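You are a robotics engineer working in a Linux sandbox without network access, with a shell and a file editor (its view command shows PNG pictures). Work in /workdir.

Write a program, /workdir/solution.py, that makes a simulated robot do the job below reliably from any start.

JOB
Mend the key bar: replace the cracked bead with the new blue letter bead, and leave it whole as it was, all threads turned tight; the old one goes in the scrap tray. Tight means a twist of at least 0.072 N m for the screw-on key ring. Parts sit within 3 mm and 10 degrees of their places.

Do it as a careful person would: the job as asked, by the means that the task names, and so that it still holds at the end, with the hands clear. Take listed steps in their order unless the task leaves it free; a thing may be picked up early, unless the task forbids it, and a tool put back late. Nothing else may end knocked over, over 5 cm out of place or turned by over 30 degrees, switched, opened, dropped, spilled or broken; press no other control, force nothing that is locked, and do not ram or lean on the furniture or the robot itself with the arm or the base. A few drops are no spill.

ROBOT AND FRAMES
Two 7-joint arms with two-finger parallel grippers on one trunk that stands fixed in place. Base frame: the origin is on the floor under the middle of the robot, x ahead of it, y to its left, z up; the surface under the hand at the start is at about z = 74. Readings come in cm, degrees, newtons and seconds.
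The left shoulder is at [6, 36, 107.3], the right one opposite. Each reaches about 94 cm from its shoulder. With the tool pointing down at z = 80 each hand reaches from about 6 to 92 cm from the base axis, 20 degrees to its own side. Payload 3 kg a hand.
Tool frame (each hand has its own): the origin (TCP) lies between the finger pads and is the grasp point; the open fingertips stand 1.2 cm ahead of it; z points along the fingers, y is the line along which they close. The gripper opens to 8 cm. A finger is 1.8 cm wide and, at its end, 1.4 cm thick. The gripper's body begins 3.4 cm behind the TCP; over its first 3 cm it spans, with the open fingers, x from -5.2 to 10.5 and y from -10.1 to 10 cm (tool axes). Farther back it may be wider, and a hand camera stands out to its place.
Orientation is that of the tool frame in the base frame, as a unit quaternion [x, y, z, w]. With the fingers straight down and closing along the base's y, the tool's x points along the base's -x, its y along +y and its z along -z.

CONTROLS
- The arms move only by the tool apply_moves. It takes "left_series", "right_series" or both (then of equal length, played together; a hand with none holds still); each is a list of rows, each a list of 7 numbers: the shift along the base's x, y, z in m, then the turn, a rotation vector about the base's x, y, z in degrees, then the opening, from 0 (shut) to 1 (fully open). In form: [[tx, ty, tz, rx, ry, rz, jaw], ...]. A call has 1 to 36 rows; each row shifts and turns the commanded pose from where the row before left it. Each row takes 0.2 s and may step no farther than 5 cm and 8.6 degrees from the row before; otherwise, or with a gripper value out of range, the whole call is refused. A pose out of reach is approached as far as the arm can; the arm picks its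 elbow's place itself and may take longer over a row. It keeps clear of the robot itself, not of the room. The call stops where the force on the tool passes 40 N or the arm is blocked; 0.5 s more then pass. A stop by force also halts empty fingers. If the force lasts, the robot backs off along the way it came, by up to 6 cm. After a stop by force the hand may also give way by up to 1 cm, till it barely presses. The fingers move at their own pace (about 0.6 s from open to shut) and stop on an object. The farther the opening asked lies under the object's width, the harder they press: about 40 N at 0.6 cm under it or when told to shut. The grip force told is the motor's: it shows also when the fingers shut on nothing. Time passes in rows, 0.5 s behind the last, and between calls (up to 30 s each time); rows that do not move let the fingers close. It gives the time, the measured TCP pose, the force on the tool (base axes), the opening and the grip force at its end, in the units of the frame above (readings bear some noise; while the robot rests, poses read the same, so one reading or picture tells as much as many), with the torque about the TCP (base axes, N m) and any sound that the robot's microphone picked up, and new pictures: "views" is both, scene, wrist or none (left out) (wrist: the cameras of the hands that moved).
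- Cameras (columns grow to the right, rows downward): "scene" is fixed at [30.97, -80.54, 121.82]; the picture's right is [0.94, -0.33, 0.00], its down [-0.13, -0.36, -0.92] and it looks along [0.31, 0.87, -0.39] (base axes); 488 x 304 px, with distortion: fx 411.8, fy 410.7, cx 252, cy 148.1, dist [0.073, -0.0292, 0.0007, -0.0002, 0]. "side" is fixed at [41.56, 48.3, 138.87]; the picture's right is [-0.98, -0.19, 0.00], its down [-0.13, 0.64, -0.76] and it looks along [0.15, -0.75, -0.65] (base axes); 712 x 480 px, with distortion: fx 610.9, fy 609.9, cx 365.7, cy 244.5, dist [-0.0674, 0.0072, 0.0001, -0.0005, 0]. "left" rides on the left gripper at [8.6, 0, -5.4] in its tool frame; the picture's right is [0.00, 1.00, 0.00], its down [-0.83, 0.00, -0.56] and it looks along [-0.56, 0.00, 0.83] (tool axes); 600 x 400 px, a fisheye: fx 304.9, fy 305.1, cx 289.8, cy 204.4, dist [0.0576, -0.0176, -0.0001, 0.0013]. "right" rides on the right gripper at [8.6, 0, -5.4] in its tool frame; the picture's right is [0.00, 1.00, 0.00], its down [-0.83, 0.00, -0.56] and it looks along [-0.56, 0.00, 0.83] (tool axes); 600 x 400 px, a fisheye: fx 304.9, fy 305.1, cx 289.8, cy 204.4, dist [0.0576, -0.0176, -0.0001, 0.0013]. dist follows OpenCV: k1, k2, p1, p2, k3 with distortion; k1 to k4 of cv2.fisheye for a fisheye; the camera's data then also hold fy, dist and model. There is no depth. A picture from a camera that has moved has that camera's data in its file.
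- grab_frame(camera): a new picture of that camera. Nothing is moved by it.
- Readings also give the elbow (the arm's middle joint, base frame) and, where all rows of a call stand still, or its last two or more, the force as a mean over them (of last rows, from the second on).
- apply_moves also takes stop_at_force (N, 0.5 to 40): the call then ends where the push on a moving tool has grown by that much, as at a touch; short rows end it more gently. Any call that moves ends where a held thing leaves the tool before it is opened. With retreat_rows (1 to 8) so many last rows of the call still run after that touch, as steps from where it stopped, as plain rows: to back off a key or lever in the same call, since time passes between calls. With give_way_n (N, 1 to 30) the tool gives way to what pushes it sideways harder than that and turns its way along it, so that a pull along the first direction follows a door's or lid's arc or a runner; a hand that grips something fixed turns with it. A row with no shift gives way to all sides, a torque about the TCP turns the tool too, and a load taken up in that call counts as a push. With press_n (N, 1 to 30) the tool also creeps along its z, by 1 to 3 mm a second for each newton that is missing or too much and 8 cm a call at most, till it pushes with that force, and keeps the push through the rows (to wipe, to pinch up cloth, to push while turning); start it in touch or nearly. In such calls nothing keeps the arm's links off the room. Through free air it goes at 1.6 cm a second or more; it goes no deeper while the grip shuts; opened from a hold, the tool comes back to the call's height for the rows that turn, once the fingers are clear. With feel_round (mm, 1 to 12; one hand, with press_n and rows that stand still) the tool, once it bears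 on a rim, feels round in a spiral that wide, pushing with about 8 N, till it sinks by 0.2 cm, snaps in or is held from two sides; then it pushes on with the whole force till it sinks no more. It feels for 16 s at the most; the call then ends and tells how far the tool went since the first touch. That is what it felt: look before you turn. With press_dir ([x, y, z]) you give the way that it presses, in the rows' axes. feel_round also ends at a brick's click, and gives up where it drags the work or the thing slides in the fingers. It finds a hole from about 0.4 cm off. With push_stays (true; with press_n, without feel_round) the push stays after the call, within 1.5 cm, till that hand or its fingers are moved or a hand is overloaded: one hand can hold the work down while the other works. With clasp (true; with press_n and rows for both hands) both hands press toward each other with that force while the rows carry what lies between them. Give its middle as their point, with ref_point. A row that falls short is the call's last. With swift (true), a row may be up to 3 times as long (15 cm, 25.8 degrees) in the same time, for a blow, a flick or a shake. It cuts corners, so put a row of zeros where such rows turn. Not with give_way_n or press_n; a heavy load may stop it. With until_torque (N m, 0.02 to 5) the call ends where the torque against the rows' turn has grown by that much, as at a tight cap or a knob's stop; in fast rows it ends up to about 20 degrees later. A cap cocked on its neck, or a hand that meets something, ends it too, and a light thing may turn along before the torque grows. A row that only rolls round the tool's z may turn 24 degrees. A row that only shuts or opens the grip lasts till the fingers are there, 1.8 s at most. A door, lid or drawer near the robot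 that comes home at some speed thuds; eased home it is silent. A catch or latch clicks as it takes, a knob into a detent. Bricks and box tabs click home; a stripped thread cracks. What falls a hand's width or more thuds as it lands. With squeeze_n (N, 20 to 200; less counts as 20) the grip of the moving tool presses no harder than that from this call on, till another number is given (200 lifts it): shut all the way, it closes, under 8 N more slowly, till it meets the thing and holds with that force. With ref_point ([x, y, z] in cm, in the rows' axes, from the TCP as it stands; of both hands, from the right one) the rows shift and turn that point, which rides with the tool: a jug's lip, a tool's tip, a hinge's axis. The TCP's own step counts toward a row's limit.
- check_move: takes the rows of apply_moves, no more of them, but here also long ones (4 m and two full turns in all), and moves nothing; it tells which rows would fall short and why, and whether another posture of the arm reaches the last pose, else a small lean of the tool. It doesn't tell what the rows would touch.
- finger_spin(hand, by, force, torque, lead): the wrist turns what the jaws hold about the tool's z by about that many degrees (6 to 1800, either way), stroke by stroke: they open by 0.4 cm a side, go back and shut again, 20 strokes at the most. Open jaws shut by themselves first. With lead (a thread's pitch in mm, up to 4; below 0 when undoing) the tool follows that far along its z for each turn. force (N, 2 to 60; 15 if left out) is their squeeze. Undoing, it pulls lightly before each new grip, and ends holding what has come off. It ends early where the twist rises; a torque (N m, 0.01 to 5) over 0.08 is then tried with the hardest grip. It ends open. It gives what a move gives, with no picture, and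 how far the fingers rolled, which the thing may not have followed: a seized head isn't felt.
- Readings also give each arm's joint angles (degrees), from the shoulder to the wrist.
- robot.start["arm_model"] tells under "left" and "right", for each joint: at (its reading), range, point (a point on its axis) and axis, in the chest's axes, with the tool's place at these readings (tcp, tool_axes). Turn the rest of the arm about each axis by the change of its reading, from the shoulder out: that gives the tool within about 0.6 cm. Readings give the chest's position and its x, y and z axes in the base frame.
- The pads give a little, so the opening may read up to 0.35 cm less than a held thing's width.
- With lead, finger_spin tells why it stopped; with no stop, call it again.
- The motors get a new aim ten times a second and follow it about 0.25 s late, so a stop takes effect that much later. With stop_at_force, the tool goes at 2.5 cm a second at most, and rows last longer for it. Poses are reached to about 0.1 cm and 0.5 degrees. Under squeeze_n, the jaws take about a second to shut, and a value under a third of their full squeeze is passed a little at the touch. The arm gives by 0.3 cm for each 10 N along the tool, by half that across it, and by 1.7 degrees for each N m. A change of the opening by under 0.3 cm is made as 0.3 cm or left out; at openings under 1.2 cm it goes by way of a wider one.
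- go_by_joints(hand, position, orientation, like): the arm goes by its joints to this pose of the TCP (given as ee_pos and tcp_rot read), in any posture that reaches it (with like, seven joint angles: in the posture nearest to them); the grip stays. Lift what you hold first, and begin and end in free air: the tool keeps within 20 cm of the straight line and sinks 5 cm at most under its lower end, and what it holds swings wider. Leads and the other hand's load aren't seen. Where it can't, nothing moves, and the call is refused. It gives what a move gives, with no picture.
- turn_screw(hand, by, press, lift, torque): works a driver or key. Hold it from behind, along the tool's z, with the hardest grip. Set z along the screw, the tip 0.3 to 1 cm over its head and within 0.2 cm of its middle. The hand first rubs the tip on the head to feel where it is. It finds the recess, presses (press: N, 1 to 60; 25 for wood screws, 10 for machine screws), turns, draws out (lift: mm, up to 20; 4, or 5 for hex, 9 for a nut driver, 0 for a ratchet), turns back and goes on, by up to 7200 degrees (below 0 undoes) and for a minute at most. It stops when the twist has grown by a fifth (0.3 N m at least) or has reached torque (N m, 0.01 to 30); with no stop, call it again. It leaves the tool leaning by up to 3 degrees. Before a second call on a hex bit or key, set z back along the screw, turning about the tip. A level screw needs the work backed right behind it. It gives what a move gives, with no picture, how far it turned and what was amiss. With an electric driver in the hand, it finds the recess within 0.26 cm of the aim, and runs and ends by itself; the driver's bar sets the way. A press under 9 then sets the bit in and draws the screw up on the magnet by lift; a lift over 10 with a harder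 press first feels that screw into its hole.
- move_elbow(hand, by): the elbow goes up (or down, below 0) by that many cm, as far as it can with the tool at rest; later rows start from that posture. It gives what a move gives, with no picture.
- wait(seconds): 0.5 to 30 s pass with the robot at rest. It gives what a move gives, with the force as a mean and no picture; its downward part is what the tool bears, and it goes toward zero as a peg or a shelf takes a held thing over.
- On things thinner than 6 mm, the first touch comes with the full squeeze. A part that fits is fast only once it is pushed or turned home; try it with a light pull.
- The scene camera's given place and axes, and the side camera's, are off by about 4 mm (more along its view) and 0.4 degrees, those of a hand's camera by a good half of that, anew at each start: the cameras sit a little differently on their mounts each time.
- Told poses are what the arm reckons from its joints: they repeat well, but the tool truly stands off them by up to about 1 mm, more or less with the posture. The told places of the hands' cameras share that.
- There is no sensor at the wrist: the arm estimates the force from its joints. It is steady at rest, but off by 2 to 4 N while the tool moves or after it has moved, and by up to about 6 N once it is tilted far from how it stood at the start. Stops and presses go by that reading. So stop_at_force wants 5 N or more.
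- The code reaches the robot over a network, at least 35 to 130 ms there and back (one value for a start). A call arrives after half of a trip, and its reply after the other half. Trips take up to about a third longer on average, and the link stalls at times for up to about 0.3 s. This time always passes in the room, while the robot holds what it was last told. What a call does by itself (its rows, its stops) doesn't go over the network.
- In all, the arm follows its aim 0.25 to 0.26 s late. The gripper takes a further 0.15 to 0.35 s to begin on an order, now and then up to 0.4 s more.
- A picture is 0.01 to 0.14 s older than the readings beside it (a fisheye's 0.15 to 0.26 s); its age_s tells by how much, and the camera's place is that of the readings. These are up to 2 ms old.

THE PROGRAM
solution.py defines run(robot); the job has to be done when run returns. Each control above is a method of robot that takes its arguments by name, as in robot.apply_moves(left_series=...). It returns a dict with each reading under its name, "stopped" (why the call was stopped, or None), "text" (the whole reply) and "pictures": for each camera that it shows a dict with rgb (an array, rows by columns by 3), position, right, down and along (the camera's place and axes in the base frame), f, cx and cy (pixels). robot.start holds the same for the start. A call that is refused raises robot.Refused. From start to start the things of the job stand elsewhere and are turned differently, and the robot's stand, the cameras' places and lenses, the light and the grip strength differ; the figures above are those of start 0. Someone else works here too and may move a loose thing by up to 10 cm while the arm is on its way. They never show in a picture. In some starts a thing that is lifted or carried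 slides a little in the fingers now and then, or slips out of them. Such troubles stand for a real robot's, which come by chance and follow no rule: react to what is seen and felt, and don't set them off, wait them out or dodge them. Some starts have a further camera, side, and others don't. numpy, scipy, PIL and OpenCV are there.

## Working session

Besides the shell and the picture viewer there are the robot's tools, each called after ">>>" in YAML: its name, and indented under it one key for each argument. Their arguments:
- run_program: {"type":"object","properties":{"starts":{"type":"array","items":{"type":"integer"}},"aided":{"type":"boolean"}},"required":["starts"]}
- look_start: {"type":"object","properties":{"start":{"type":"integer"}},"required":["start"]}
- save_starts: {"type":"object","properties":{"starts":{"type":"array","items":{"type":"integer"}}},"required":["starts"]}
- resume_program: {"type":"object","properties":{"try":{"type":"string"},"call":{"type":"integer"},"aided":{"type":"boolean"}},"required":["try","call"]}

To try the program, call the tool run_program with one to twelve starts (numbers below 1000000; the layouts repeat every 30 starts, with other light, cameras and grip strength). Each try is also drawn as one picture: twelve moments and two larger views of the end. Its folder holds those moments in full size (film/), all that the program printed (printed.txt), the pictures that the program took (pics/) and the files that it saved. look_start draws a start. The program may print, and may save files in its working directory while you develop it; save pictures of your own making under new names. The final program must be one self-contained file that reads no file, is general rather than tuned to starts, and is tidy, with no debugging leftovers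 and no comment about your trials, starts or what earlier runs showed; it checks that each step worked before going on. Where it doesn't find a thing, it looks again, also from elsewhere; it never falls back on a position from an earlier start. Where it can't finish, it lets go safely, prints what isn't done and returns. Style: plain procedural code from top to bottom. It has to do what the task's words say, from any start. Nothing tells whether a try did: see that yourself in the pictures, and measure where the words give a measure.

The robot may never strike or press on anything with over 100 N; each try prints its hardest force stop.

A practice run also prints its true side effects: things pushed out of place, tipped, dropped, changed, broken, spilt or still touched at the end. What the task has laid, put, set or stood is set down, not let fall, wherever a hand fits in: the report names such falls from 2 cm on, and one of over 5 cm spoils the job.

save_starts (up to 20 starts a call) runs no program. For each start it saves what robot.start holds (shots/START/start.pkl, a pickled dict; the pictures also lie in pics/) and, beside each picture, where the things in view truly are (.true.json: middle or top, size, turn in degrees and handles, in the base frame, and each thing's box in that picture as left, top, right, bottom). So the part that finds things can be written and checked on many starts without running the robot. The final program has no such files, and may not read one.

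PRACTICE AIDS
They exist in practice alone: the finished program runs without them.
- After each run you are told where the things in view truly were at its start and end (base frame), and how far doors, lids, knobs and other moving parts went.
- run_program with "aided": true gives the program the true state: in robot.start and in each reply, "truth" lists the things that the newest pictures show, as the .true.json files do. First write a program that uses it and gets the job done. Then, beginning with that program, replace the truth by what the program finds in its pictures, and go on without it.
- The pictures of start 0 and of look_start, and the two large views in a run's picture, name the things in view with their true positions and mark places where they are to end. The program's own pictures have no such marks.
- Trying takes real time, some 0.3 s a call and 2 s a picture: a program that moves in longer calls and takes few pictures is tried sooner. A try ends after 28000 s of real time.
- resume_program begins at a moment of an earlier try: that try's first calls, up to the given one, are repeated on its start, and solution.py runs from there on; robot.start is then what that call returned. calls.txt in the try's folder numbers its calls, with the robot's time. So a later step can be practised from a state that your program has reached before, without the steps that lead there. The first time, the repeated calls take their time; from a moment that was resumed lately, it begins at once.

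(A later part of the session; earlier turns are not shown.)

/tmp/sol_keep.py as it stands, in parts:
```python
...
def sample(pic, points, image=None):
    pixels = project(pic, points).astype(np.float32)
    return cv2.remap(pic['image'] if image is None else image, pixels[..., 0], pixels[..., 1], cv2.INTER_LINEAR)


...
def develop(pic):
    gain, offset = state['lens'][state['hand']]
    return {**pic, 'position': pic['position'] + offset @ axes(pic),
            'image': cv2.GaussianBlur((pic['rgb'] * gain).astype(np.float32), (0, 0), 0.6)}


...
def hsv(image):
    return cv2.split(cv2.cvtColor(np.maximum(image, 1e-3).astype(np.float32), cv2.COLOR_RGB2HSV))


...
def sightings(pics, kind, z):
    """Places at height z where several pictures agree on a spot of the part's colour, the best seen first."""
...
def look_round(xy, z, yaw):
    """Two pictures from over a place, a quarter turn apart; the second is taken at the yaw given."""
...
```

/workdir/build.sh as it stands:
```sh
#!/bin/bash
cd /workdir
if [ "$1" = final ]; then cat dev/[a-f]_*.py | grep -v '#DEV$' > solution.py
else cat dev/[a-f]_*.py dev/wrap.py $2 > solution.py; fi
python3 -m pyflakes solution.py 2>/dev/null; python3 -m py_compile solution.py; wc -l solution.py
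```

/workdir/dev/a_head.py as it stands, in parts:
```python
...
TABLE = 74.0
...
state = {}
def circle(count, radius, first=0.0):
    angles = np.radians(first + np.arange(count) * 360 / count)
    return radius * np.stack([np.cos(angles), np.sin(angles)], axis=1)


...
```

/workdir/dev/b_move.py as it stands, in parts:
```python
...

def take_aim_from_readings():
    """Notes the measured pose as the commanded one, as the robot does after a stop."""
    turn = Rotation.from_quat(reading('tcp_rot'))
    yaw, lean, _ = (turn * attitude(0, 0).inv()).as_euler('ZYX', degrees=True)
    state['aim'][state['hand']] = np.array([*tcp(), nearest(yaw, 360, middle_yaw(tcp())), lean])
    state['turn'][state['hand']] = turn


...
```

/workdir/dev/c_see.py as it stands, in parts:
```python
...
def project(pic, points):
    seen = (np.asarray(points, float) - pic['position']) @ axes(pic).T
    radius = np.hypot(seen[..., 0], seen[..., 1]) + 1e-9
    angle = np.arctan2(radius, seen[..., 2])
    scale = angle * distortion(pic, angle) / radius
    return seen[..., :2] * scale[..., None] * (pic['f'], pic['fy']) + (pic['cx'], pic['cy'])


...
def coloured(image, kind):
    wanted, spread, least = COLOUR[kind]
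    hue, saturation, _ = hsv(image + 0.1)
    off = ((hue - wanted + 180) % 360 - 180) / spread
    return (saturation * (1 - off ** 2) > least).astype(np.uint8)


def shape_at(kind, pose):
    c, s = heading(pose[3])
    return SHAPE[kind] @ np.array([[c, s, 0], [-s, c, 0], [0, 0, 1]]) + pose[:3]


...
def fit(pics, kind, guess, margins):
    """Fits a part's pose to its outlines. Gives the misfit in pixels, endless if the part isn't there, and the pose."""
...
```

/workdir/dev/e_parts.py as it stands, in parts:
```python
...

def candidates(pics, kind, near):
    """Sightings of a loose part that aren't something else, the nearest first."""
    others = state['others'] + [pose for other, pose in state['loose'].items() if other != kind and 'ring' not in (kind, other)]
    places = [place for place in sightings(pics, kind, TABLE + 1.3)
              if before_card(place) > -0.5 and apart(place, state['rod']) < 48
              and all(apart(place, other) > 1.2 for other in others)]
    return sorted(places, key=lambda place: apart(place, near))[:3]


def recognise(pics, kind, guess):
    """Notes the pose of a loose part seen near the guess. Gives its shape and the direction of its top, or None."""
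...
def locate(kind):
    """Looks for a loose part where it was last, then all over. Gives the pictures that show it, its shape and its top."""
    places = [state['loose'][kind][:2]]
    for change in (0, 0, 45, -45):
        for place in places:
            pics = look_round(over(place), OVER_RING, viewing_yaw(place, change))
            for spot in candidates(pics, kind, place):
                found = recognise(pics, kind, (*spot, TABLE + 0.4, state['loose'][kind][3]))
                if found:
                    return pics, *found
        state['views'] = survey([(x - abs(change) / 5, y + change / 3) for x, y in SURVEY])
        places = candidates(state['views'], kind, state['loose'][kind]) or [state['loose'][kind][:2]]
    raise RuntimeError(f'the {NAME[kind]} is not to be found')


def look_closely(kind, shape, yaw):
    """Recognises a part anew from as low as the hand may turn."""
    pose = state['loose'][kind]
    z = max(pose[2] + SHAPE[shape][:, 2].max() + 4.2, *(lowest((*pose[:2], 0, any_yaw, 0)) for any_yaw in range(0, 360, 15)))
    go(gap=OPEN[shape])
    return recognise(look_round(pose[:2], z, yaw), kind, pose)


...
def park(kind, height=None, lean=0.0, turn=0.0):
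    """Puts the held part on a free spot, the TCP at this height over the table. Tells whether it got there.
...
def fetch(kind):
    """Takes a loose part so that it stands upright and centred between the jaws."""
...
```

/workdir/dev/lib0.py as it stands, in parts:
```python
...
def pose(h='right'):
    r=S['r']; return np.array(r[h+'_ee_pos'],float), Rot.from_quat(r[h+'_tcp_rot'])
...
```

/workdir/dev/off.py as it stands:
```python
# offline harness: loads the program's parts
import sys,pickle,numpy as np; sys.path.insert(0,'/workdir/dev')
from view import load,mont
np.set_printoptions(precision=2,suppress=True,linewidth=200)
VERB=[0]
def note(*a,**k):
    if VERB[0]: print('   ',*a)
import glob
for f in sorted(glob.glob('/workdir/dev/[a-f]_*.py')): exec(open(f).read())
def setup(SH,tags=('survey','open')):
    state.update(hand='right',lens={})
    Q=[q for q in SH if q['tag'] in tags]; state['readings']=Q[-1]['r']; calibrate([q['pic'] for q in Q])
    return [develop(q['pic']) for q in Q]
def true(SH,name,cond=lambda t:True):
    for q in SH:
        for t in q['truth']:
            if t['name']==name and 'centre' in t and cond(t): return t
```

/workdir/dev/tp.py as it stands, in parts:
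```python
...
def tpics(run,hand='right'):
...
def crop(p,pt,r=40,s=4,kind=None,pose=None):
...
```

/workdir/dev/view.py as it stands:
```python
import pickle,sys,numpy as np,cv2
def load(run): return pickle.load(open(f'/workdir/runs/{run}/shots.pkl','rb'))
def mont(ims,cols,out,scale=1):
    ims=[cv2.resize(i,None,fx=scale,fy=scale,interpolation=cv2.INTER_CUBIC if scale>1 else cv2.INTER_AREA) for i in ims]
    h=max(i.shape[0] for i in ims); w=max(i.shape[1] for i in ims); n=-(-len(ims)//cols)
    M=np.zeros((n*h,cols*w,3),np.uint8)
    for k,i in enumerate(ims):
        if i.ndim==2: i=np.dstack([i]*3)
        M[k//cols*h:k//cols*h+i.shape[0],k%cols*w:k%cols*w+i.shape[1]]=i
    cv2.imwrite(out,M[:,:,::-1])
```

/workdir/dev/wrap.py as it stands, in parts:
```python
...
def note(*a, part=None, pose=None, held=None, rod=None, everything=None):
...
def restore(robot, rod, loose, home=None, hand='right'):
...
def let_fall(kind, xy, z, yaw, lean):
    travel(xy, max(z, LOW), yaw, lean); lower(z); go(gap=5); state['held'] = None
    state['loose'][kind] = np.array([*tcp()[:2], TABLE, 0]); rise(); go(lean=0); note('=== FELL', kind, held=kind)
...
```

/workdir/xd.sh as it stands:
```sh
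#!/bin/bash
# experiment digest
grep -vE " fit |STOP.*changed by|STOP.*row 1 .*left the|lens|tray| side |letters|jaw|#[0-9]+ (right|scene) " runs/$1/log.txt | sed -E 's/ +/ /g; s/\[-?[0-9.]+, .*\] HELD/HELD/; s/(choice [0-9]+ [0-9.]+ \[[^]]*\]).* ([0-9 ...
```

>>> resume_program:
  try: "015_start16"
  call: 117
  aided: true

```text
start 16: the program ran to its end; ended at 482 s after 275 calls; force stops 0; side effects: none; picture: runs/028_start16/film.png
truly, at the start (base frame, cm): bead bar middle [68.5, -6.5, 81.0], turned -90.0 degrees; flower bead middle [68.5, -6.5, 77.6], turned -90.0 degrees; letter bead middle [68.5, -6.5, 78.8], turned -90.0 degrees; letter bead middle [68.5, -6.5, 80.2], turned -90.0 degrees; letter bead middle [68.5, -6.5, 81.6], turned -90.0 degrees; letter bead middle [73.7, -4.0, 74.7], turned 67.0 degrees; letter bead middle [68.5, -6.5, 84.4], turned -90.0 degrees; star bead middle [68.6, -6.5, 85.5], turned -90.0 degrees; screw-on key ring middle [68.5, -6.6, 88.0], turned -90.0 degrees; cracked bead middle [68.5, -6.5, 83.0], turned -90.0 degrees; scrap tray top [66.5, 13.5, 74.4], turned -90.0 degrees; spare bead middle [65.5, -28.8, 75.6], turned -86.0 degrees; scrap tray middle [66.5, 13.5, 75.1], turned -90.0 degrees; spare bead middle [65.5, -19.6, 75.6], turned -89.0 degrees; felt bead board middle [65.5, -26.5, 74.5], turned -90.0 degrees; capsule cup middle [55.5, -44.0, 75.3], turned -90.0 degrees
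truly, at the end (base frame, cm): bead bar middle [68.5, -6.5, 81.0], turned -88.0 degrees; flower bead middle [68.5, -6.5, 77.6], turned -87.0 degrees; letter bead middle [68.5, -6.5, 78.8], turned -87.0 degrees; letter bead middle [68.5, -6.5, 80.2], turned -87.0 degrees; letter bead middle [68.5, -6.5, 81.6], turned -87.0 degrees; letter bead middle [73.7, -4.0, 74.7], turned 67.0 degrees; letter bead middle [68.5, -6.5, 84.4], turned -87.0 degrees; star bead middle [68.6, -6.5, 85.5], turned -87.0 degrees; screw-on key ring middle [61.8, -15.4, 74.6], turned 81.0 degrees; cracked bead middle [68.5, -6.5, 83.0], turned -87.0 degrees; scrap tray top [66.5, 13.6, 74.4], turned -90.0 degrees; capsule cup middle [55.5, -44.0, 75.3], turned -90.0 degrees; capsule cup middle [54.5, -52.5, 75.3], turned -90.0 degrees; capsule cup middle [65.0, -44.0, 75.3], turned -90.0 degrees; capsule cup middle [64.0, -52.5, 75.3], turned -90.0 degrees; spare bead middle [65.5, -28.8, 75.6], turned -86.0 degrees
Traceback (most recent call last):
  File "solution.py", line 1361, in run
    try: (DEVRUN if 'DEVRUN' in globals() else _run)(Wrap(robot))
         ~~~~~~~~~~~~~~~~~~~~~~~~~~~~~~~~~~~~~~~~~~~^^^^^^^^^^^^^
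  File "solution.py", line 1372, in DEVRUN
    fetch('ring'); note('=== HAVE', held='ring')
    ~~~~~^^^^^^^^
  File "solution.py", line 902, in fetch
    pics, shape, top = locate(kind)
                       ~~~~~~^^^^^^
  File "solution.py", line 809, in locate
    raise RuntimeError(f'the {NAME[kind]} is not to be found')
RuntimeError: the key ring is not to be found
```

```bash
cd /workdir && N=130 ./xd.sh 028_start16
```

```text
#23 nochoice 4 6 inf|#24 choice 468 0.0 [ 66.84 1.52 75.31 -73.74 0. ] 0.0|#36 gripped ring 2.47 -0.07  yaw-165.0 tilt98|#37 choice 100 0.0 [ 60.5 4. 75.31 180. 0. ] 0.0|#42 setting ring -0.05  yaw88.0 tilt99|#57 choice 4 2.8 [ 60.51 4.05 75.59 0.39 -28. ] 0.0|#63 gripped ring 2.47 -0.04  yaw88.0 tilt98|#64 choice 77 2.3 [ 60.5 4. 76.67 120.39 58. ] 0.2|#69 setting ring 0.11  yaw-58.0 tilt0|#78 choice 4 0.9 [ 60.9 3.46 75.62 -59.99 0. ] 0.0|#96 gripped ring 1.43 0.02  yaw-60.0 tilt0
=== HAVE  yaw-60.0 tilt0
=== FELL ring  yaw173.0 tilt98|#115 nochoice 0 6 999|#116 choice 448 0.0 [62.03 6.65 75.31 85.77 0. ] 0.0|#128 gripped ring 2.47 0.03  yaw172.0 tilt98|#129 choice 100 0.0 [ 60.5 4. 75.31 180. 0. ] 0.0|#130 STOP stopped in row 2 (right hand): the held thing left the tool; the comma [62.08, 6.6, 79.18]|#134 setting ring -0.04  yaw-22.0 tilt0|#135 LOST ring [60.5 3.97 75.27]  yaw-22.0 tilt0|#142 choice 4 0.0 [ 62.69 4.51 75.62 158.24 0. ] 0.0|#155 gripped ring 1.41 -0.05  yaw-22.0 tilt0
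=== HAVE  yaw-22.0 tilt0
=== FELL ring  yaw86.0 tilt98|#175 choice 4 2.8 [ 54.52 5.23 75.59 179.28 -28. ] 0.0|#181 gripped ring 0.32 -0.04  yaw-177.0 tilt73|#182 choice 77 0.0 [ 60.5 4. 76.67 179.28 58. ] 0.0|#187 setting ring 0.45  yaw-180.0 tilt13|#196 choice 4 0.0 [ 61.05 4.08 75.62 179.81 0. ] 0.0|#210 gripped ring 1.41 -0.05  yaw-180.0 tilt0
=== HAVE  yaw-180.0 tilt0
=== FELL ring  yaw81.0 tilt99|#273 Traceback (most recent call last):| File "solution.py", line 1361, in run| try: (DEVRUN if 'DEVRUN' in globals() else _run)(Wrap(robot))| ~~~~~~~~~~~~~~~~~~~~~~~~~~~~~~~~~~~~~~~~~~~^^^^^^^^^^^^^| File "solution.py", line 1372, in DEVRUN| fetch('ring'); note('=== HAVE', held='ring')| ~~~~~^^^^^^^^| File "solution.py", line 902, in fetch| pics, shape, top = locate(kind)| ~~~~~~^^^^^^| File "solution.py", line 809, in locate| raise RuntimeError(f'the {NAME[kind]} is not to be found')|RuntimeError: the key ring is not to be found||#273 END
```

```bash
cd /workdir && sed -n '/#21[0-9] === FELL/,$p' runs/028_start16/log.txt | grep -E "fit|FELL" | cut -c1-150 | head -12; grep -n "FELL" runs/028_start16/log.txt | tail -1 | cut -c1-100; cat dev/tp.py; ls runs/028_start16/pics | tail -64 | grep png | head -8
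```

```text
415 #218 === FELL ring  HELD [  3.82  -3.39 -19.48] yaw81.0 tilt99
418 #223 fit ring [ 66.04 -19.82  72.42 -72.87] 5.3  ERR [ 4.24 -4.42 -0.78 26.13] tilt99
418 #223 fit toppled [ 67.51 -20.5   72.77 -27.35] 12.1  ERR [   5.71   -5.1    -0.43 -108.35] tilt99
66:415 #218 === FELL ring  HELD [  3.82  -3.39 -19.48] yaw81.0 tilt99
# try-picture helpers
exec(open('/workdir/dev/off.py').read())
import json,re,os
def tpics(run,hand='right'):
    L=[l for l in open(f'/workdir/runs/{run}/log.txt') if ' lens ' in l]
    n=[float(x) for x in re.findall(r'-?\d+\.?\d*',L[0 if hand=='right' else -1].split('lens')[1])]
    state.update(hand=hand,lens={hand:(1/np.array(n[:3]),np.array(n[3:6]))})
    P={}
    for f in sorted(glob.glob(f'/workdir/runs/{run}/pics/*_{hand}.json')):
        p=json.load(open(f)); p={k:np.array(v) if isinstance(v,list) else v for k,v in p.items()}
        p['rgb']=cv2.imread(f[:-4]+'png')[:,:,::-1]
        P[int(os.path.basename(f).split('_')[0])]=p
    return P
def crop(p,pt,r=40,s=4,kind=None,pose=None):
    d=develop(p); c=project(d,pt).astype(int)
    im=np.pad(d['image'],((r+200,)*2,(r+200,)*2,(0,0)))[c[1]+200:c[1]+200+2*r,c[0]+200:c[0]+200+2*r]
    im=cv2.resize(im,None,fx=s,fy=s,interpolation=cv2.INTER_CUBIC)
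    o=np.clip(im*150,0,255).astype(np.uint8)
    if kind:
        cs,_=cv2.findContours(coloured(im,kind),cv2.RETR_LIST,cv2.CHAIN_APPROX_NONE); cv2.drawContours(o,cs,-1,(0,255,0),1)
        if pose is not None:
            h=cv2.convexHull(((project(d,shape_at(kind,np.array(pose,float)))-c+r+.5)*s-.5).astype(np.int32)); cv2.polylines(o,[h],True,(255,255,0),1)
    return o
353_right.png
358_right.png
360_right.png
369_right.png
370_right.png
378_right.png
381_right.png
383_right.png
```

```bash
cd /workdir && cat dev/off.py; cat > /tmp/a.py <<'EOF'
exec(open('/workdir/dev/tp.py').read())
P=tpics('028_start16'); ks=sorted(P); print(ks[-26:])
ks=[k for k in ks if k>117+218][:8]
ims=[crop(P[k],(61.8,-15.4,74.5),r=50,s=2,kind='ring') for k in ks]
mont(ims,4,'/workdir/v/a.png') if 0 else cv2.imwrite('/workdir/v/a.png',np.vstack([np.hstack(ims[:4]),np.hstack(ims[4:8])])[:,:,::-1])
state['rod']=np.array([68.5,-6.5])
for a in (0,2):
  pics=[develop(P[k]) for k in ks[a:a+2+a]]
  print(sightings(pics,'ring',TABLE+1.3),[sightings([p],'ring',TABLE+1.3) for p in pics])
EOF
python3 /tmp/a.py
```

```text
# offline harness: loads the program's parts
import sys,pickle,numpy as np; sys.path.insert(0,'/workdir/dev')
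from view import load,mont
np.set_printoptions(precision=2,suppress=True,linewidth=200)
VERB=[0]
def note(*a,**k):
    if VERB[0]: print('   ',*a)
import glob
for f in sorted(glob.glob('/workdir/dev/[a-f]_*.py')): exec(open(f).read())
def setup(SH,tags=('survey','open')):
    state.update(hand='right',lens={})
    Q=[q for q in SH if q['tag'] in tags]; state['readings']=Q[-1]['r']; calibrate([q['pic'] for q in Q])
    return [develop(q['pic']) for q in Q]
def true(SH,name,cond=lambda t:True):
    for q in SH:
        for t in q['truth']:
            if t['name']==name and 'centre' in t and cond(t): return t
[378, 381, 383, 385, 387, 389, 391, 395, 397, 400, 402, 404, 406, 410, 412, 414, 416, 418, 421, 425, 427, 429, 431, 433, 435, 436]
[] [[array([50.53,  5.4 ]), array([54.19, -5.63])], [array([ 70.3 , -16.35]), array([69.39, -7.57]), array([60.52,  4.12])]]
[array([61.08,  4.15]), array([68.71, -6.88])] [[array([61.1 ,  4.23])], [array([61.05,  4.03]), array([ 65.98, -20.71]), array([68.91, -6.86]), array([ 74.34, -10.54]), array([ 84.14, -16.92]), array([100.08, -23.93])], [array([74.33, -7.31]), array([61.08,  4.26])], [array([68.52, -6.9 ]), array([ 67.84, -13.55]), array([ 61.86, -16.31]), array([61.09,  4.09]), array([ 38.68, -13.97])]]
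```

View /workdir/v/a.png

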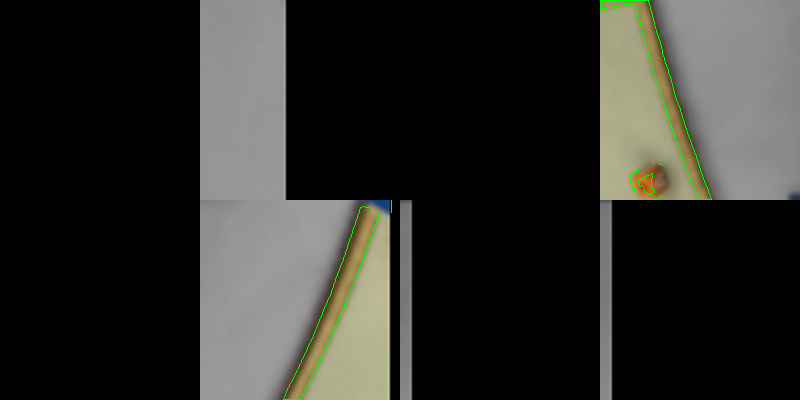

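```bash
cd /workdir && cat > /tmp/a.py <<'EOF'
exec(open('/workdir/dev/tp.py').read())
P=tpics('028_start16'); ks=sorted(P)[-22:-1]
ims=[crop(P[k],(61.8,-15.4,74.5),r=40,s=3,kind='ring') for k in ks[1:9]]
cv2.imwrite('/workdir/v/a.png',np.vstack([np.hstack(ims[:4]),np.hstack(ims[4:8])])[:,:,::-1])
print(ks)
EOF
python3 /tmp/a.py
```

```text
[387, 389, 391, 395, 397, 400, 402, 404, 406, 410, 412, 414, 416, 418, 421, 425, 427, 429, 431, 433, 435]
```

View /workdir/v/a.png

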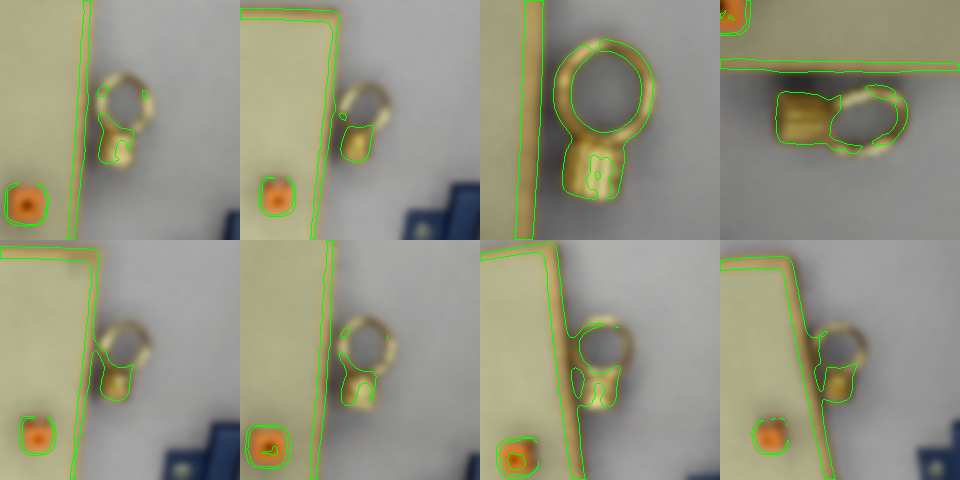

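```bash
cd /workdir && cat > /tmp/a.py <<'EOF'
exec(open('/workdir/dev/tp.py').read())
P=tpics('028_start16')
for k in (395,397,400):
    d=develop(P[k])
    for name,a,b in (('rim',(66,-17.6,74.9),(66,-15.9,74.9)),('cap',(60.4,-16,74.9),(60.4,-14.4,74.9)),('hoop',(62.5,-16.7,74.3),(62.5,-13.7,74.3))):
        im=sample(d,np.linspace(a,b,14)[None]); h,s,v=hsv(im+.1)
        print(k,name,' '.join(f'{x:.0f}/{y*100:.0f}/{z*100:.0f}' for x,y,z in zip(h[0],s[0],v[0])))
EOF
python3 /tmp/a.py
```

```text
395 rim 47/29/107 42/40/110 40/46/111 39/43/104 38/28/91 33/10/85 360/1/84 298/1/85 290/1/87 310/1/89 300/1/92 283/1/95 314/1/96 330/1/97
395 cap 42/11/79 39/4/80 43/2/82 61/2/81 51/1/81 49/1/82 61/1/82 70/2/80 39/3/78 38/8/79 38/22/79 41/41/88 43/48/105 44/38/107
395 hoop 346/2/57 356/3/56 35/34/69 41/60/96 45/55/125 45/56/118 45/53/120 44/52/107 40/43/93 35/12/88 43/2/88 50/1/91 45/1/96 37/1/101
397 rim 44/34/110 41/36/111 40/28/104 38/15/96 41/5/92 38/2/91 49/1/91 36/1/92 51/1/93 55/1/94 57/1/95 34/1/95 40/1/96 36/1/96
397 cap 44/19/78 43/16/75 41/16/74 39/20/72 39/27/71 38/37/70 39/43/75 41/42/91 44/35/108 46/25/113 49/16/110 50/8/105 52/4/103 58/2/102
397 hoop 20/5/51 21/5/51 36/32/58 40/58/74 42/65/84 43/62/93 45/57/100 45/54/107 45/52/95 43/34/85 47/8/89 47/1/92 54/1/93 69/2/97
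400 rim 47/30/128 44/33/128 42/33/125 41/30/121 39/24/115 38/15/111 37/9/109 36/4/109 34/2/109 33/1/110 37/1/111 50/1/112 50/1/113 42/1/115
400 cap 51/15/101 50/9/94 45/5/91 31/2/89 10/1/89 345/1/88 355/1/89 13/2/89 26/4/89 33/7/90 35/13/89 36/19/88 36/22/88 36/22/91
400 hoop 32/18/66 30/19/62 36/37/68 40/54/77 42/58/85 43/50/89 44/44/88 42/40/87 40/33/94 41/21/102 42/10/106 44/4/108 46/1/110 57/1/112
```

```bash
cd /workdir && python3 - <<'EOF'
p='dev/c_see.py'; s=open(p).read()
s=s.replace('''def shape_at(kind, pose):''','''def without_rim(pic):
    """The picture with long strips of the ring's colour painted grey: the bead board's wooden rim has that colour."""
    hue, saturation, value = hsv(pic['image'] + 0.1)
    wooden = ((hue > 30) & (hue < 49) & (saturation > 0.22)).astype(np.float32)
    half, rim = int(3.5 * pic['f'] / (pic['position'][2] - TABLE + 5)), np.zeros_like(wooden)
    for end in (half * circle(90, 1)[:45]).round().astype(int):
        line = cv2.line(np.zeros((2 * half + 1,) * 2, np.float32), half - end, half + end, 1)
        rim += cv2.filter2D((cv2.filter2D(wooden, -1, line / line.sum()) > 0.9).astype(np.float32), -1, line)
    rim = cv2.dilate(rim, np.ones((3, 3), np.uint8)) > 0.5
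    return {**pic, 'image': np.where(rim[..., None], 0.8 * value[..., None], pic['image'])}


def shape_at(kind, pose):''')
open(p,'w').write(s)
EOF
cat > /tmp/a.py <<'EOF'
exec(open('/workdir/dev/tp.py').read())
import time as T
P=tpics('028_start16'); ks=[389,391,395,397,400,402,404,406]
t=T.time(); W={k:without_rim(develop(P[k])) for k in ks}; print((T.time()-t)/8)
ims=[]
for k in ks:
    d=W[k]; c=project(d,(61.8,-15.4,74.5)).astype(int); r=60
    im=np.pad(d['image'],((r+200,)*2,(r+200,)*2,(0,0)))[c[1]+200:c[1]+200+2*r,c[0]+200:c[0]+200+2*r]
    im=cv2.resize(im,None,fx=2,fy=2); o=np.clip(im*150,0,255).astype(np.uint8)
    cv2.drawContours(o,cv2.findContours(coloured(im,'ring'),cv2.RETR_LIST,cv2.CHAIN_APPROX_NONE)[0],-1,(0,255,0),1); ims.append(o)
cv2.imwrite('/workdir/v/a.png',np.vstack([np.hstack(ims[:4]),np.hstack(ims[4:8])])[:,:,::-1])
VERB[0]=1
for g in ([395,397],[400,402,404,406]):
    S=sightings([W[k] for k in g],'ring',TABLE+1.3); print(S)
for s in sightings([W[395],W[397]],'ring',TABLE+1.3):
  for sh in ('ring','toppled'): fit([W[395],W[397]],sh,(*s,74.4,0),(2,.8,.25))
EOF
python3 /tmp/a.py
```

```text
0.8728750050067902
[array([ 62.33, -15.81]), array([ 65.57, -19.53]), array([68.64, -6.07])]
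[array([ 62.45, -15.36]), array([ 65.79, -19.85]), array([ 54.32, -64.35]), array([ 90.34, -59.81]), array([ 97.14, -19.48])]
    fit ring [ 62.51 -15.08  72.09 -15.99] 4.0
    fit toppled [ 61.12 -15.36  73.79 173.05] 0.7
```

View /workdir/v/a.png

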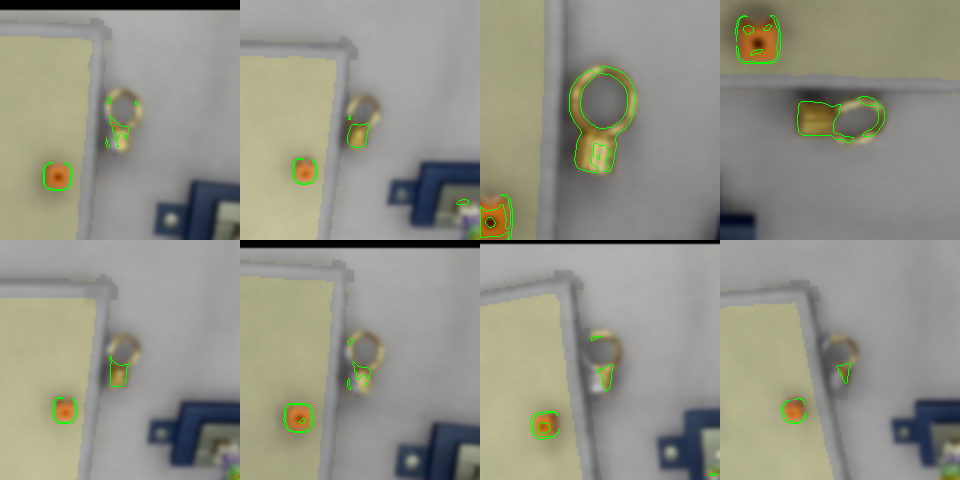

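```bash
cd /workdir && python3 - <<'EOF'
p='dev/e_parts.py'; s=open(p).read()
s=s.replace('''def candidates(pics, kind, near):''','''def cleared(pics, kind):
    return [without_rim(pic) for pic in pics] if kind == 'ring' else pics


def candidates(pics, kind, near):''')
s=s.replace('''            for spot in candidates(pics, kind, place):
                found = recognise(pics, kind, (''','''            clear = cleared(pics, kind)
            for spot in candidates(clear, kind, place):
                found = recognise(clear, kind, (''')
s=s.replace("places = candidates(state['views'], kind,","places = candidates(cleared(state['views'], kind), kind,")
s=s.replace("recognise(look_round(pose[:2], z, yaw), kind, pose)","recognise(cleared(look_round(pose[:2], z, yaw), kind), kind, pose)")
open(p,'w').write(s)
p='dev/b_move.py'; s=open(p).read()
s=s.replace('''                take_aim_from_readings()
            return stop
''','''                take_aim_from_readings()
            if 'left the tool' in stop:
                state['readings'].update(state['robot'].wait(seconds=0.6))
            return stop
''')
open(p,'w').write(s)
EOF
cat > dev/x_top.py <<'EOF'
def DEVRUN(robot):
    restore(robot, (68.5,-6.5), dict(ring=(61.8,-15.4)))
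    for xy, yaw in (((60,9),120), ((63,-11),120), ((62,-22),90), ((70,2),100), (None,0)):
        fetch('ring'); note('=== HAVE', held='ring')
        if xy: let_fall('ring', xy, 79, yaw, 50)
    park('ring')
EOF
./build.sh dev dev/x_top.py; sed -n '333,337p' runs/028_start16/calls.txt
```

```text
1393 solution.py
333 412.6 s apply_moves
334 414.6 s apply_moves
335 414.7 s grab_frame
336 415.5 s apply_moves
337 416.2 s apply_moves
```

>>> resume_program:
  try: "028_start16"
  call: 335
  aided: true

```text
start 16: the program ran to its end; ended at 1482 s after 749 calls; force stops 0; side effects: kb spare a was pushed out of place; picture: runs/029_start16/film.png
truly, at the start (base frame, cm): bead bar middle [68.5, -6.5, 81.0], turned -90.0 degrees; flower bead middle [68.5, -6.5, 77.6], turned -90.0 degrees; letter bead middle [68.5, -6.5, 78.8], turned -90.0 degrees; letter bead middle [68.5, -6.5, 80.2], turned -90.0 degrees; letter bead middle [68.5, -6.5, 81.6], turned -90.0 degrees; letter bead middle [73.7, -4.0, 74.7], turned 67.0 degrees; letter bead middle [68.5, -6.5, 84.4], turned -90.0 degrees; star bead middle [68.6, -6.5, 85.5], turned -90.0 degrees; screw-on key ring middle [68.5, -6.6, 88.0], turned -90.0 degrees; cracked bead middle [68.5, -6.5, 83.0], turned -90.0 degrees; scrap tray top [66.5, 13.5, 74.4], turned -90.0 degrees; spare bead middle [65.5, -28.8, 75.6], turned -86.0 degrees; scrap tray middle [66.5, 13.5, 75.1], turned -90.0 degrees; spare bead middle [65.5, -19.6, 75.6], turned -89.0 degrees; felt bead board middle [65.5, -26.5, 74.5], turned -90.0 degrees; capsule cup middle [55.5, -44.0, 75.3], turned -90.0 degrees
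truly, at the end (base frame, cm): bead bar middle [68.5, -6.5, 81.0], turned -89.0 degrees; flower bead middle [68.5, -6.5, 77.6], turned -89.0 degrees; letter bead middle [68.5, -6.5, 78.8], turned -89.0 degrees; letter bead middle [68.5, -6.5, 80.2], turned -89.0 degrees; letter bead middle [68.5, -6.5, 81.6], turned -89.0 degrees; letter bead middle [73.7, -4.0, 74.7], turned 67.0 degrees; letter bead middle [68.6, -6.6, 84.4], turned -80.0 degrees; star bead middle [68.7, -6.5, 85.5], turned -72.0 degrees; screw-on key ring middle [60.4, 4.2, 76.0], turned 117.0 degrees; cracked bead middle [68.6, -6.6, 83.0], turned -86.0 degrees; scrap tray top [66.4, 13.5, 74.4], turned -89.0 degrees; scrap tray middle [66.4, 13.5, 75.1], turned -89.0 degrees; spare bead middle [67.4, -19.5, 75.6], turned -26.0 degrees; felt bead board middle [65.5, -26.5, 74.5], turned -90.0 degrees; spare bead middle [65.5, -28.8, 75.6], turned -86.0 degrees; leaflet middle [96.6, -3.4, 87.3], turned -75.0 degrees
```

```bash
cd /workdir && N=130 ./xd.sh 029_start16
```

```text
#31 choice 106 8.2 [ 75.52 10.89 75.59 70.97 -28. ] 2.6|#37 gripped ring 1.38 -0.0  yaw-46.0 tilt76|#38 choice 98 0.0 [ 60.5 4. 75.59 0. -28. ] 0.0|#42 setting ring -0.07  yaw-117.0 tilt76|#58 choice 4 2.8 [ 59.15 4.85 75.59 -1.09 -28. ] 0.0|#68 gripped ring 2.47 -0.06  yaw-90.0 tilt99|#69 choice 66 2.3 [ 60.5 4. 76.67 118.91 58. ] 0.2|#73 setting ring 0.01  yaw13.0 tilt12|#90 nochoice 4 6 inf|#91 choice 498 0.9 [ 60.22 -0.94 75.31 105.93 0. ] 0.0|#97 gripped ring 0.34 -0.02  yaw110.0 tilt76|#98 choice 100 0.0 [60.5 4. 75.31 0. 0. ] 0.0|#102 setting ring -0.02  yaw5.0 tilt76|#116 nochoice 4 6 7.5|#117 choice 606 0.0 [ 60.43 5.3 75.31 170.54 0. ] 0.0|#125 gripped ring 2.47 0.0  yaw83.0 tilt98|#126 choice 100 0.0 [ 60.5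 4. 75.31 180. 0. ] 0.0|#129 STOP stopped in row 12 (right hand): the held thing left the tool; the comm [60.51, 4.01, 75.24|#131 setting ring -0.07  yaw2.0 tilt77|#146 choice 4 2.8 [ 60.75 5.18 75.59 8.1 -28. ] 0.0|#156 gripped ring 2.47 -0.01  yaw98.0 tilt98|#157 choice 63 2.3 [ 60.5 4. 76.67 128.1 58. ] 0.2|#158 STOP stopped in row 3 (right hand): the held thing left the tool; the comma [60.68, 5.14, 80.45|#160 LOST ring [60.71 5.11 80.46]  yaw91.0 tilt99|#161 setting ring 3.79  yaw91.0 tilt99|#175 choice 4 2.8 [ 60.76 5.33 75.59 3.49 -28. ] 0.0|#181 gripped ring 0.37 0.17  yaw-178.0 tilt77|#182 choice 65 2.2 [ 60.5 4. 76.67 123.49 58. ] 0.1|#187 setting ring 0.53  yaw-57.0 tilt9|#196 choice 4 0.9 [ 61.06 3.44 75.62 -57.68 0. ] 0.0|#208 gripped ring 1.43 -0.04  yaw-56.0 tilt0
=== HAVE  yaw-56.0 tilt0|#210 STOP stopped in row 26 (right hand): the held thing left the tool; the comm [60.09, 8.49, 80.18|#212 LOST ring [60.09 8.53 80.2 ]  yaw147.0 tilt98
=== FELL ring  yaw147.0 tilt98|#230 choice 2 4.4 [ 57.33 5.14 75.59 56.44 -28. ] 0.8|#240 gripped ring 0.37 0.05  yaw57.0 tilt76|#241 choice 65 1.2 [ 60.5 4. 76.67 116.44 58. ] 0.1|#246 setting ring 0.37  yaw116.0 tilt10|#255 choice 4 0.9 [ 60.87 3.49 75.62 -64.49 0. ] 0.0|#271 gripped ring 1.43 0.01  yaw116.0 tilt0
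=== HAVE  yaw116.0 tilt0
=== FELL ring  yaw-159.0 tilt99|#290 nochoice 4 6 inf|#291 choice 522 9.9 [62.08 -3.26 75.61 88.78 41. ] 2.5|#308 nochoice 4 6 inf|#309 choice 522 1.1 [ 61.84 -3.7 75.31 -66.53 0. ] 0.0|#315 gripped ring 0.32 -0.01  yaw-64.0 tilt78|#316 choice 100 0.0 [ 60.5 4. 75.31 180. 0. ] 0.0|#320 setting ring 1.57  yaw-180.0 tilt56|#335 nochoice 4 6 83.0|#336 choice 618 0.5 [ 58.73 5.75 75.31 168.83 0. ] 0.0|#342 gripped ring 0.37 0.03  yaw168.0 tilt76|#343 choice 100 0.0 [ 60.5 4. 75.31 180. 0. ] 0.0|#347 setting ring 0.02  yaw180.0 tilt76|#362 nochoice 2 6 inf|#363 choice 580 0.0 [62.59 4.07 75.31 0.05 0. ] 0.0|#373 gripped ring 1.41 -0.03  yaw172.0 tilt77|#374 choice 100 0.0 [ 60.5 4. 75.31 180. 0. ] 0.0|#378 setting ring -0.03  yaw-8.0 tilt76|#393 nochoice 2 6 18.4|#394 choice 498 1.4 [62.45 5.63 75.31 35.25 0. ] 0.0|#406 gripped ring 0.37 0.01  yaw-145.0 tilt107|#407 choice 101 0.0 [ 60.5 4. 75.31 205. 0. ] 0.0|#411 setting ring 0.02  yaw25.0 tilt107|#427 choice 4 4.8 [ 61.6 2.78 75.58 212.02 48. ] 0.9|#430 SHORT arm can: row 9 (row 9: joint 6 at its end (1 is at the shoulder); short by 0.5 cm and 0.0|#432 SHORT arm can: row 2 (row 2: joint 6 at its end (1 is at the shoulder); short by 0.6 cm and 0.0|#434 SHORT arm can: row 1 (row 1: joint 6 at its end (1 is at the shoulder); short by 0.3 cm and 0.0|#448 choice 4 4.2 [ 61.59 2.79 75.58 211.61 48. ] 0.6|#451 SHORT arm can: row 11 (row 11: joint 6 at its end (1 is at the shoulder); short by 0.4 cm and 0|#453 SHORT arm can: row 1 (row 1: joint 6 at its end (1 is at the shoulder); short by 0.4 cm and 0.0|#455 SHORT arm can: row 2 (row 2: joint 6 at its end (1 is at the shoulder); short by 0.6 cm and 0.0|#469 choice 4 4.3 [ 61.58 2.8 75.58 211.71 48. ] 0.7|#472 SHORT arm can: row 10 (row 10: joint 6 at its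 end (1 is at the shoulder); short by 0.4 cm and 0|#474 SHORT arm can: row 1 (row 1: joint 6 at its end (1 is at the shoulder); short by 0.3 cm and 0.0|#476 SHORT arm can: row 1 (row 1: joint 6 at its end (1 is at the shoulder); short by 0.3 cm and 0.0|#490 choice 4 4.5 [ 61.6 2.82 75.58 212.04 48. ] 0.8|#493 SHORT arm can: row 11 (row 11: joint 6 at its end (1 is at the shoulder); short by 0.7 cm and 0|#495 SHORT arm can: row 2 (row 2: joint 6 at its end (1 is at the shoulder); short by 0.7 cm and 0.0|#497 SHORT arm can: row 2 (row 2: joint 6 at its end (1 is at the shoulder); short by 0.3 cm and 0.0|#511 choice 4 4.5 [ 61.59 2.79 75.58 211.95 48. ] 0.7|#514 SHORT arm can: row 9 (row 9: joint 6 at its end (1 is at the shoulder); short by 0.4 cm and 0.0|#516 SHORT arm can: row 5 (row 5: joint 6 at its end (1 is at the shoulder); short by 0.3 cm and 0.0|#519 SHORT arm can: row 1 (row 1: joint 6 at its end (1 is at the shoulder); short by 0.5 cm and 0.0|#525 SHORT arm can: row 1 (row 1: joint 6 at its end (1 is at the shoulder); short by 0.4 cm and 0.0|#527 SHORT arm can: row 3 (row 3: joint 6 at its end (1 is at the shoulder); short by 0.5 cm and 0.0|#529 SHORT arm can: row 3 (row 3: joint 6 at its end (1 is at the shoulder); short by 0.4 cm and 0.0|#532 gripped ring 0.26 0.31  yaw121.0 tilt99|#533 choice 90 1.5 [ 60.5 4. 76.98 -57.58 -38. ] 0.0|#539 setting ring 0.21  yaw-136.0 tilt14|#547 nochoice 4 2.5 inf|#555 choice 986 0.8 [60.46 2.01 75.62 12.98 0. ] 0.0|#561 gripped ring 1.39 0.02  yaw-153.0 tilt0|#562 choice 100 0.0 [60.5 4. 75.62 12.98 0. ] 0.0|#566 setting ring 0.03  yaw-153.0 tilt0|#575 choice 4 0.0 [60.42 4.04 75.62 27.76 0. ] 0.0|#593 gripped ring 1.43 0.0  yaw-153.0 tilt0
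=== HAVE  yaw-153.0 tilt0
=== FELL ring  yaw5.0 tilt99|#612 nochoice 4 6 13.2|#613 choice 528 1.9 [ 63.83 -20.4 76.21 72.7 0. ] 0.0|#619 gripped ring 2.52 -0.0  yaw-1.0 tilt97|#620 choice 100 0.0 [ 60.5 4. 75.31 155. 0. ] 0.0|#624 setting ring -0.02  yaw81.0 tilt97|#639 choice 4 2.8 [ 60.08 4.25 75.59 -7.12 -28. ] 0.0|#651 gripped ring 0.34 0.07  yaw172.0 tilt76|#652 choice 70 2.0 [ 60.5 4. 76.67 232.88 58. ] 0.0|#658 setting ring 0.92  yaw52.0 tilt10|#667 choice 2 0.9 [60.91 4.57 75.62 54.87 0. ] 0.0|#679 gripped ring 1.41 -0.01  yaw53.0 tilt0
=== HAVE  yaw53.0 tilt0|#681 STOP stopped in row 16 (right hand): the held thing left the tool; the comm [68.4, 1.06, 83.1] |#683 LOST ring [68.39 1.05 83.1 ]  yaw117.0 tilt0
=== FELL ring  yaw117.0 tilt0|#701 choice 822 0.5 [ 67.94 0.65 75.76 -62.73 -10. ] 0.0|#713 gripped ring 1.43 -0.1  yaw117.0 tilt0|#714 choice 100 0.0 [ 60.5 4. 75.76 -62.73 -10. ] 0.0|#718 setting ring -0.13  yaw117.0 tilt0|#727 choice 4 0.0 [ 60.61 3.95 75.62 -65.47 0. ] 0.0|#739 gripped ring 1.41 -0.05  yaw117.0 tilt0
=== HAVE  yaw117.0 tilt0|#741 choice 102 0.0 [ 60.5 4. 75.62 -65.77 0. ] 0.0|#745 setting ring -0.05  yaw117.0 tilt0|#747 END
```

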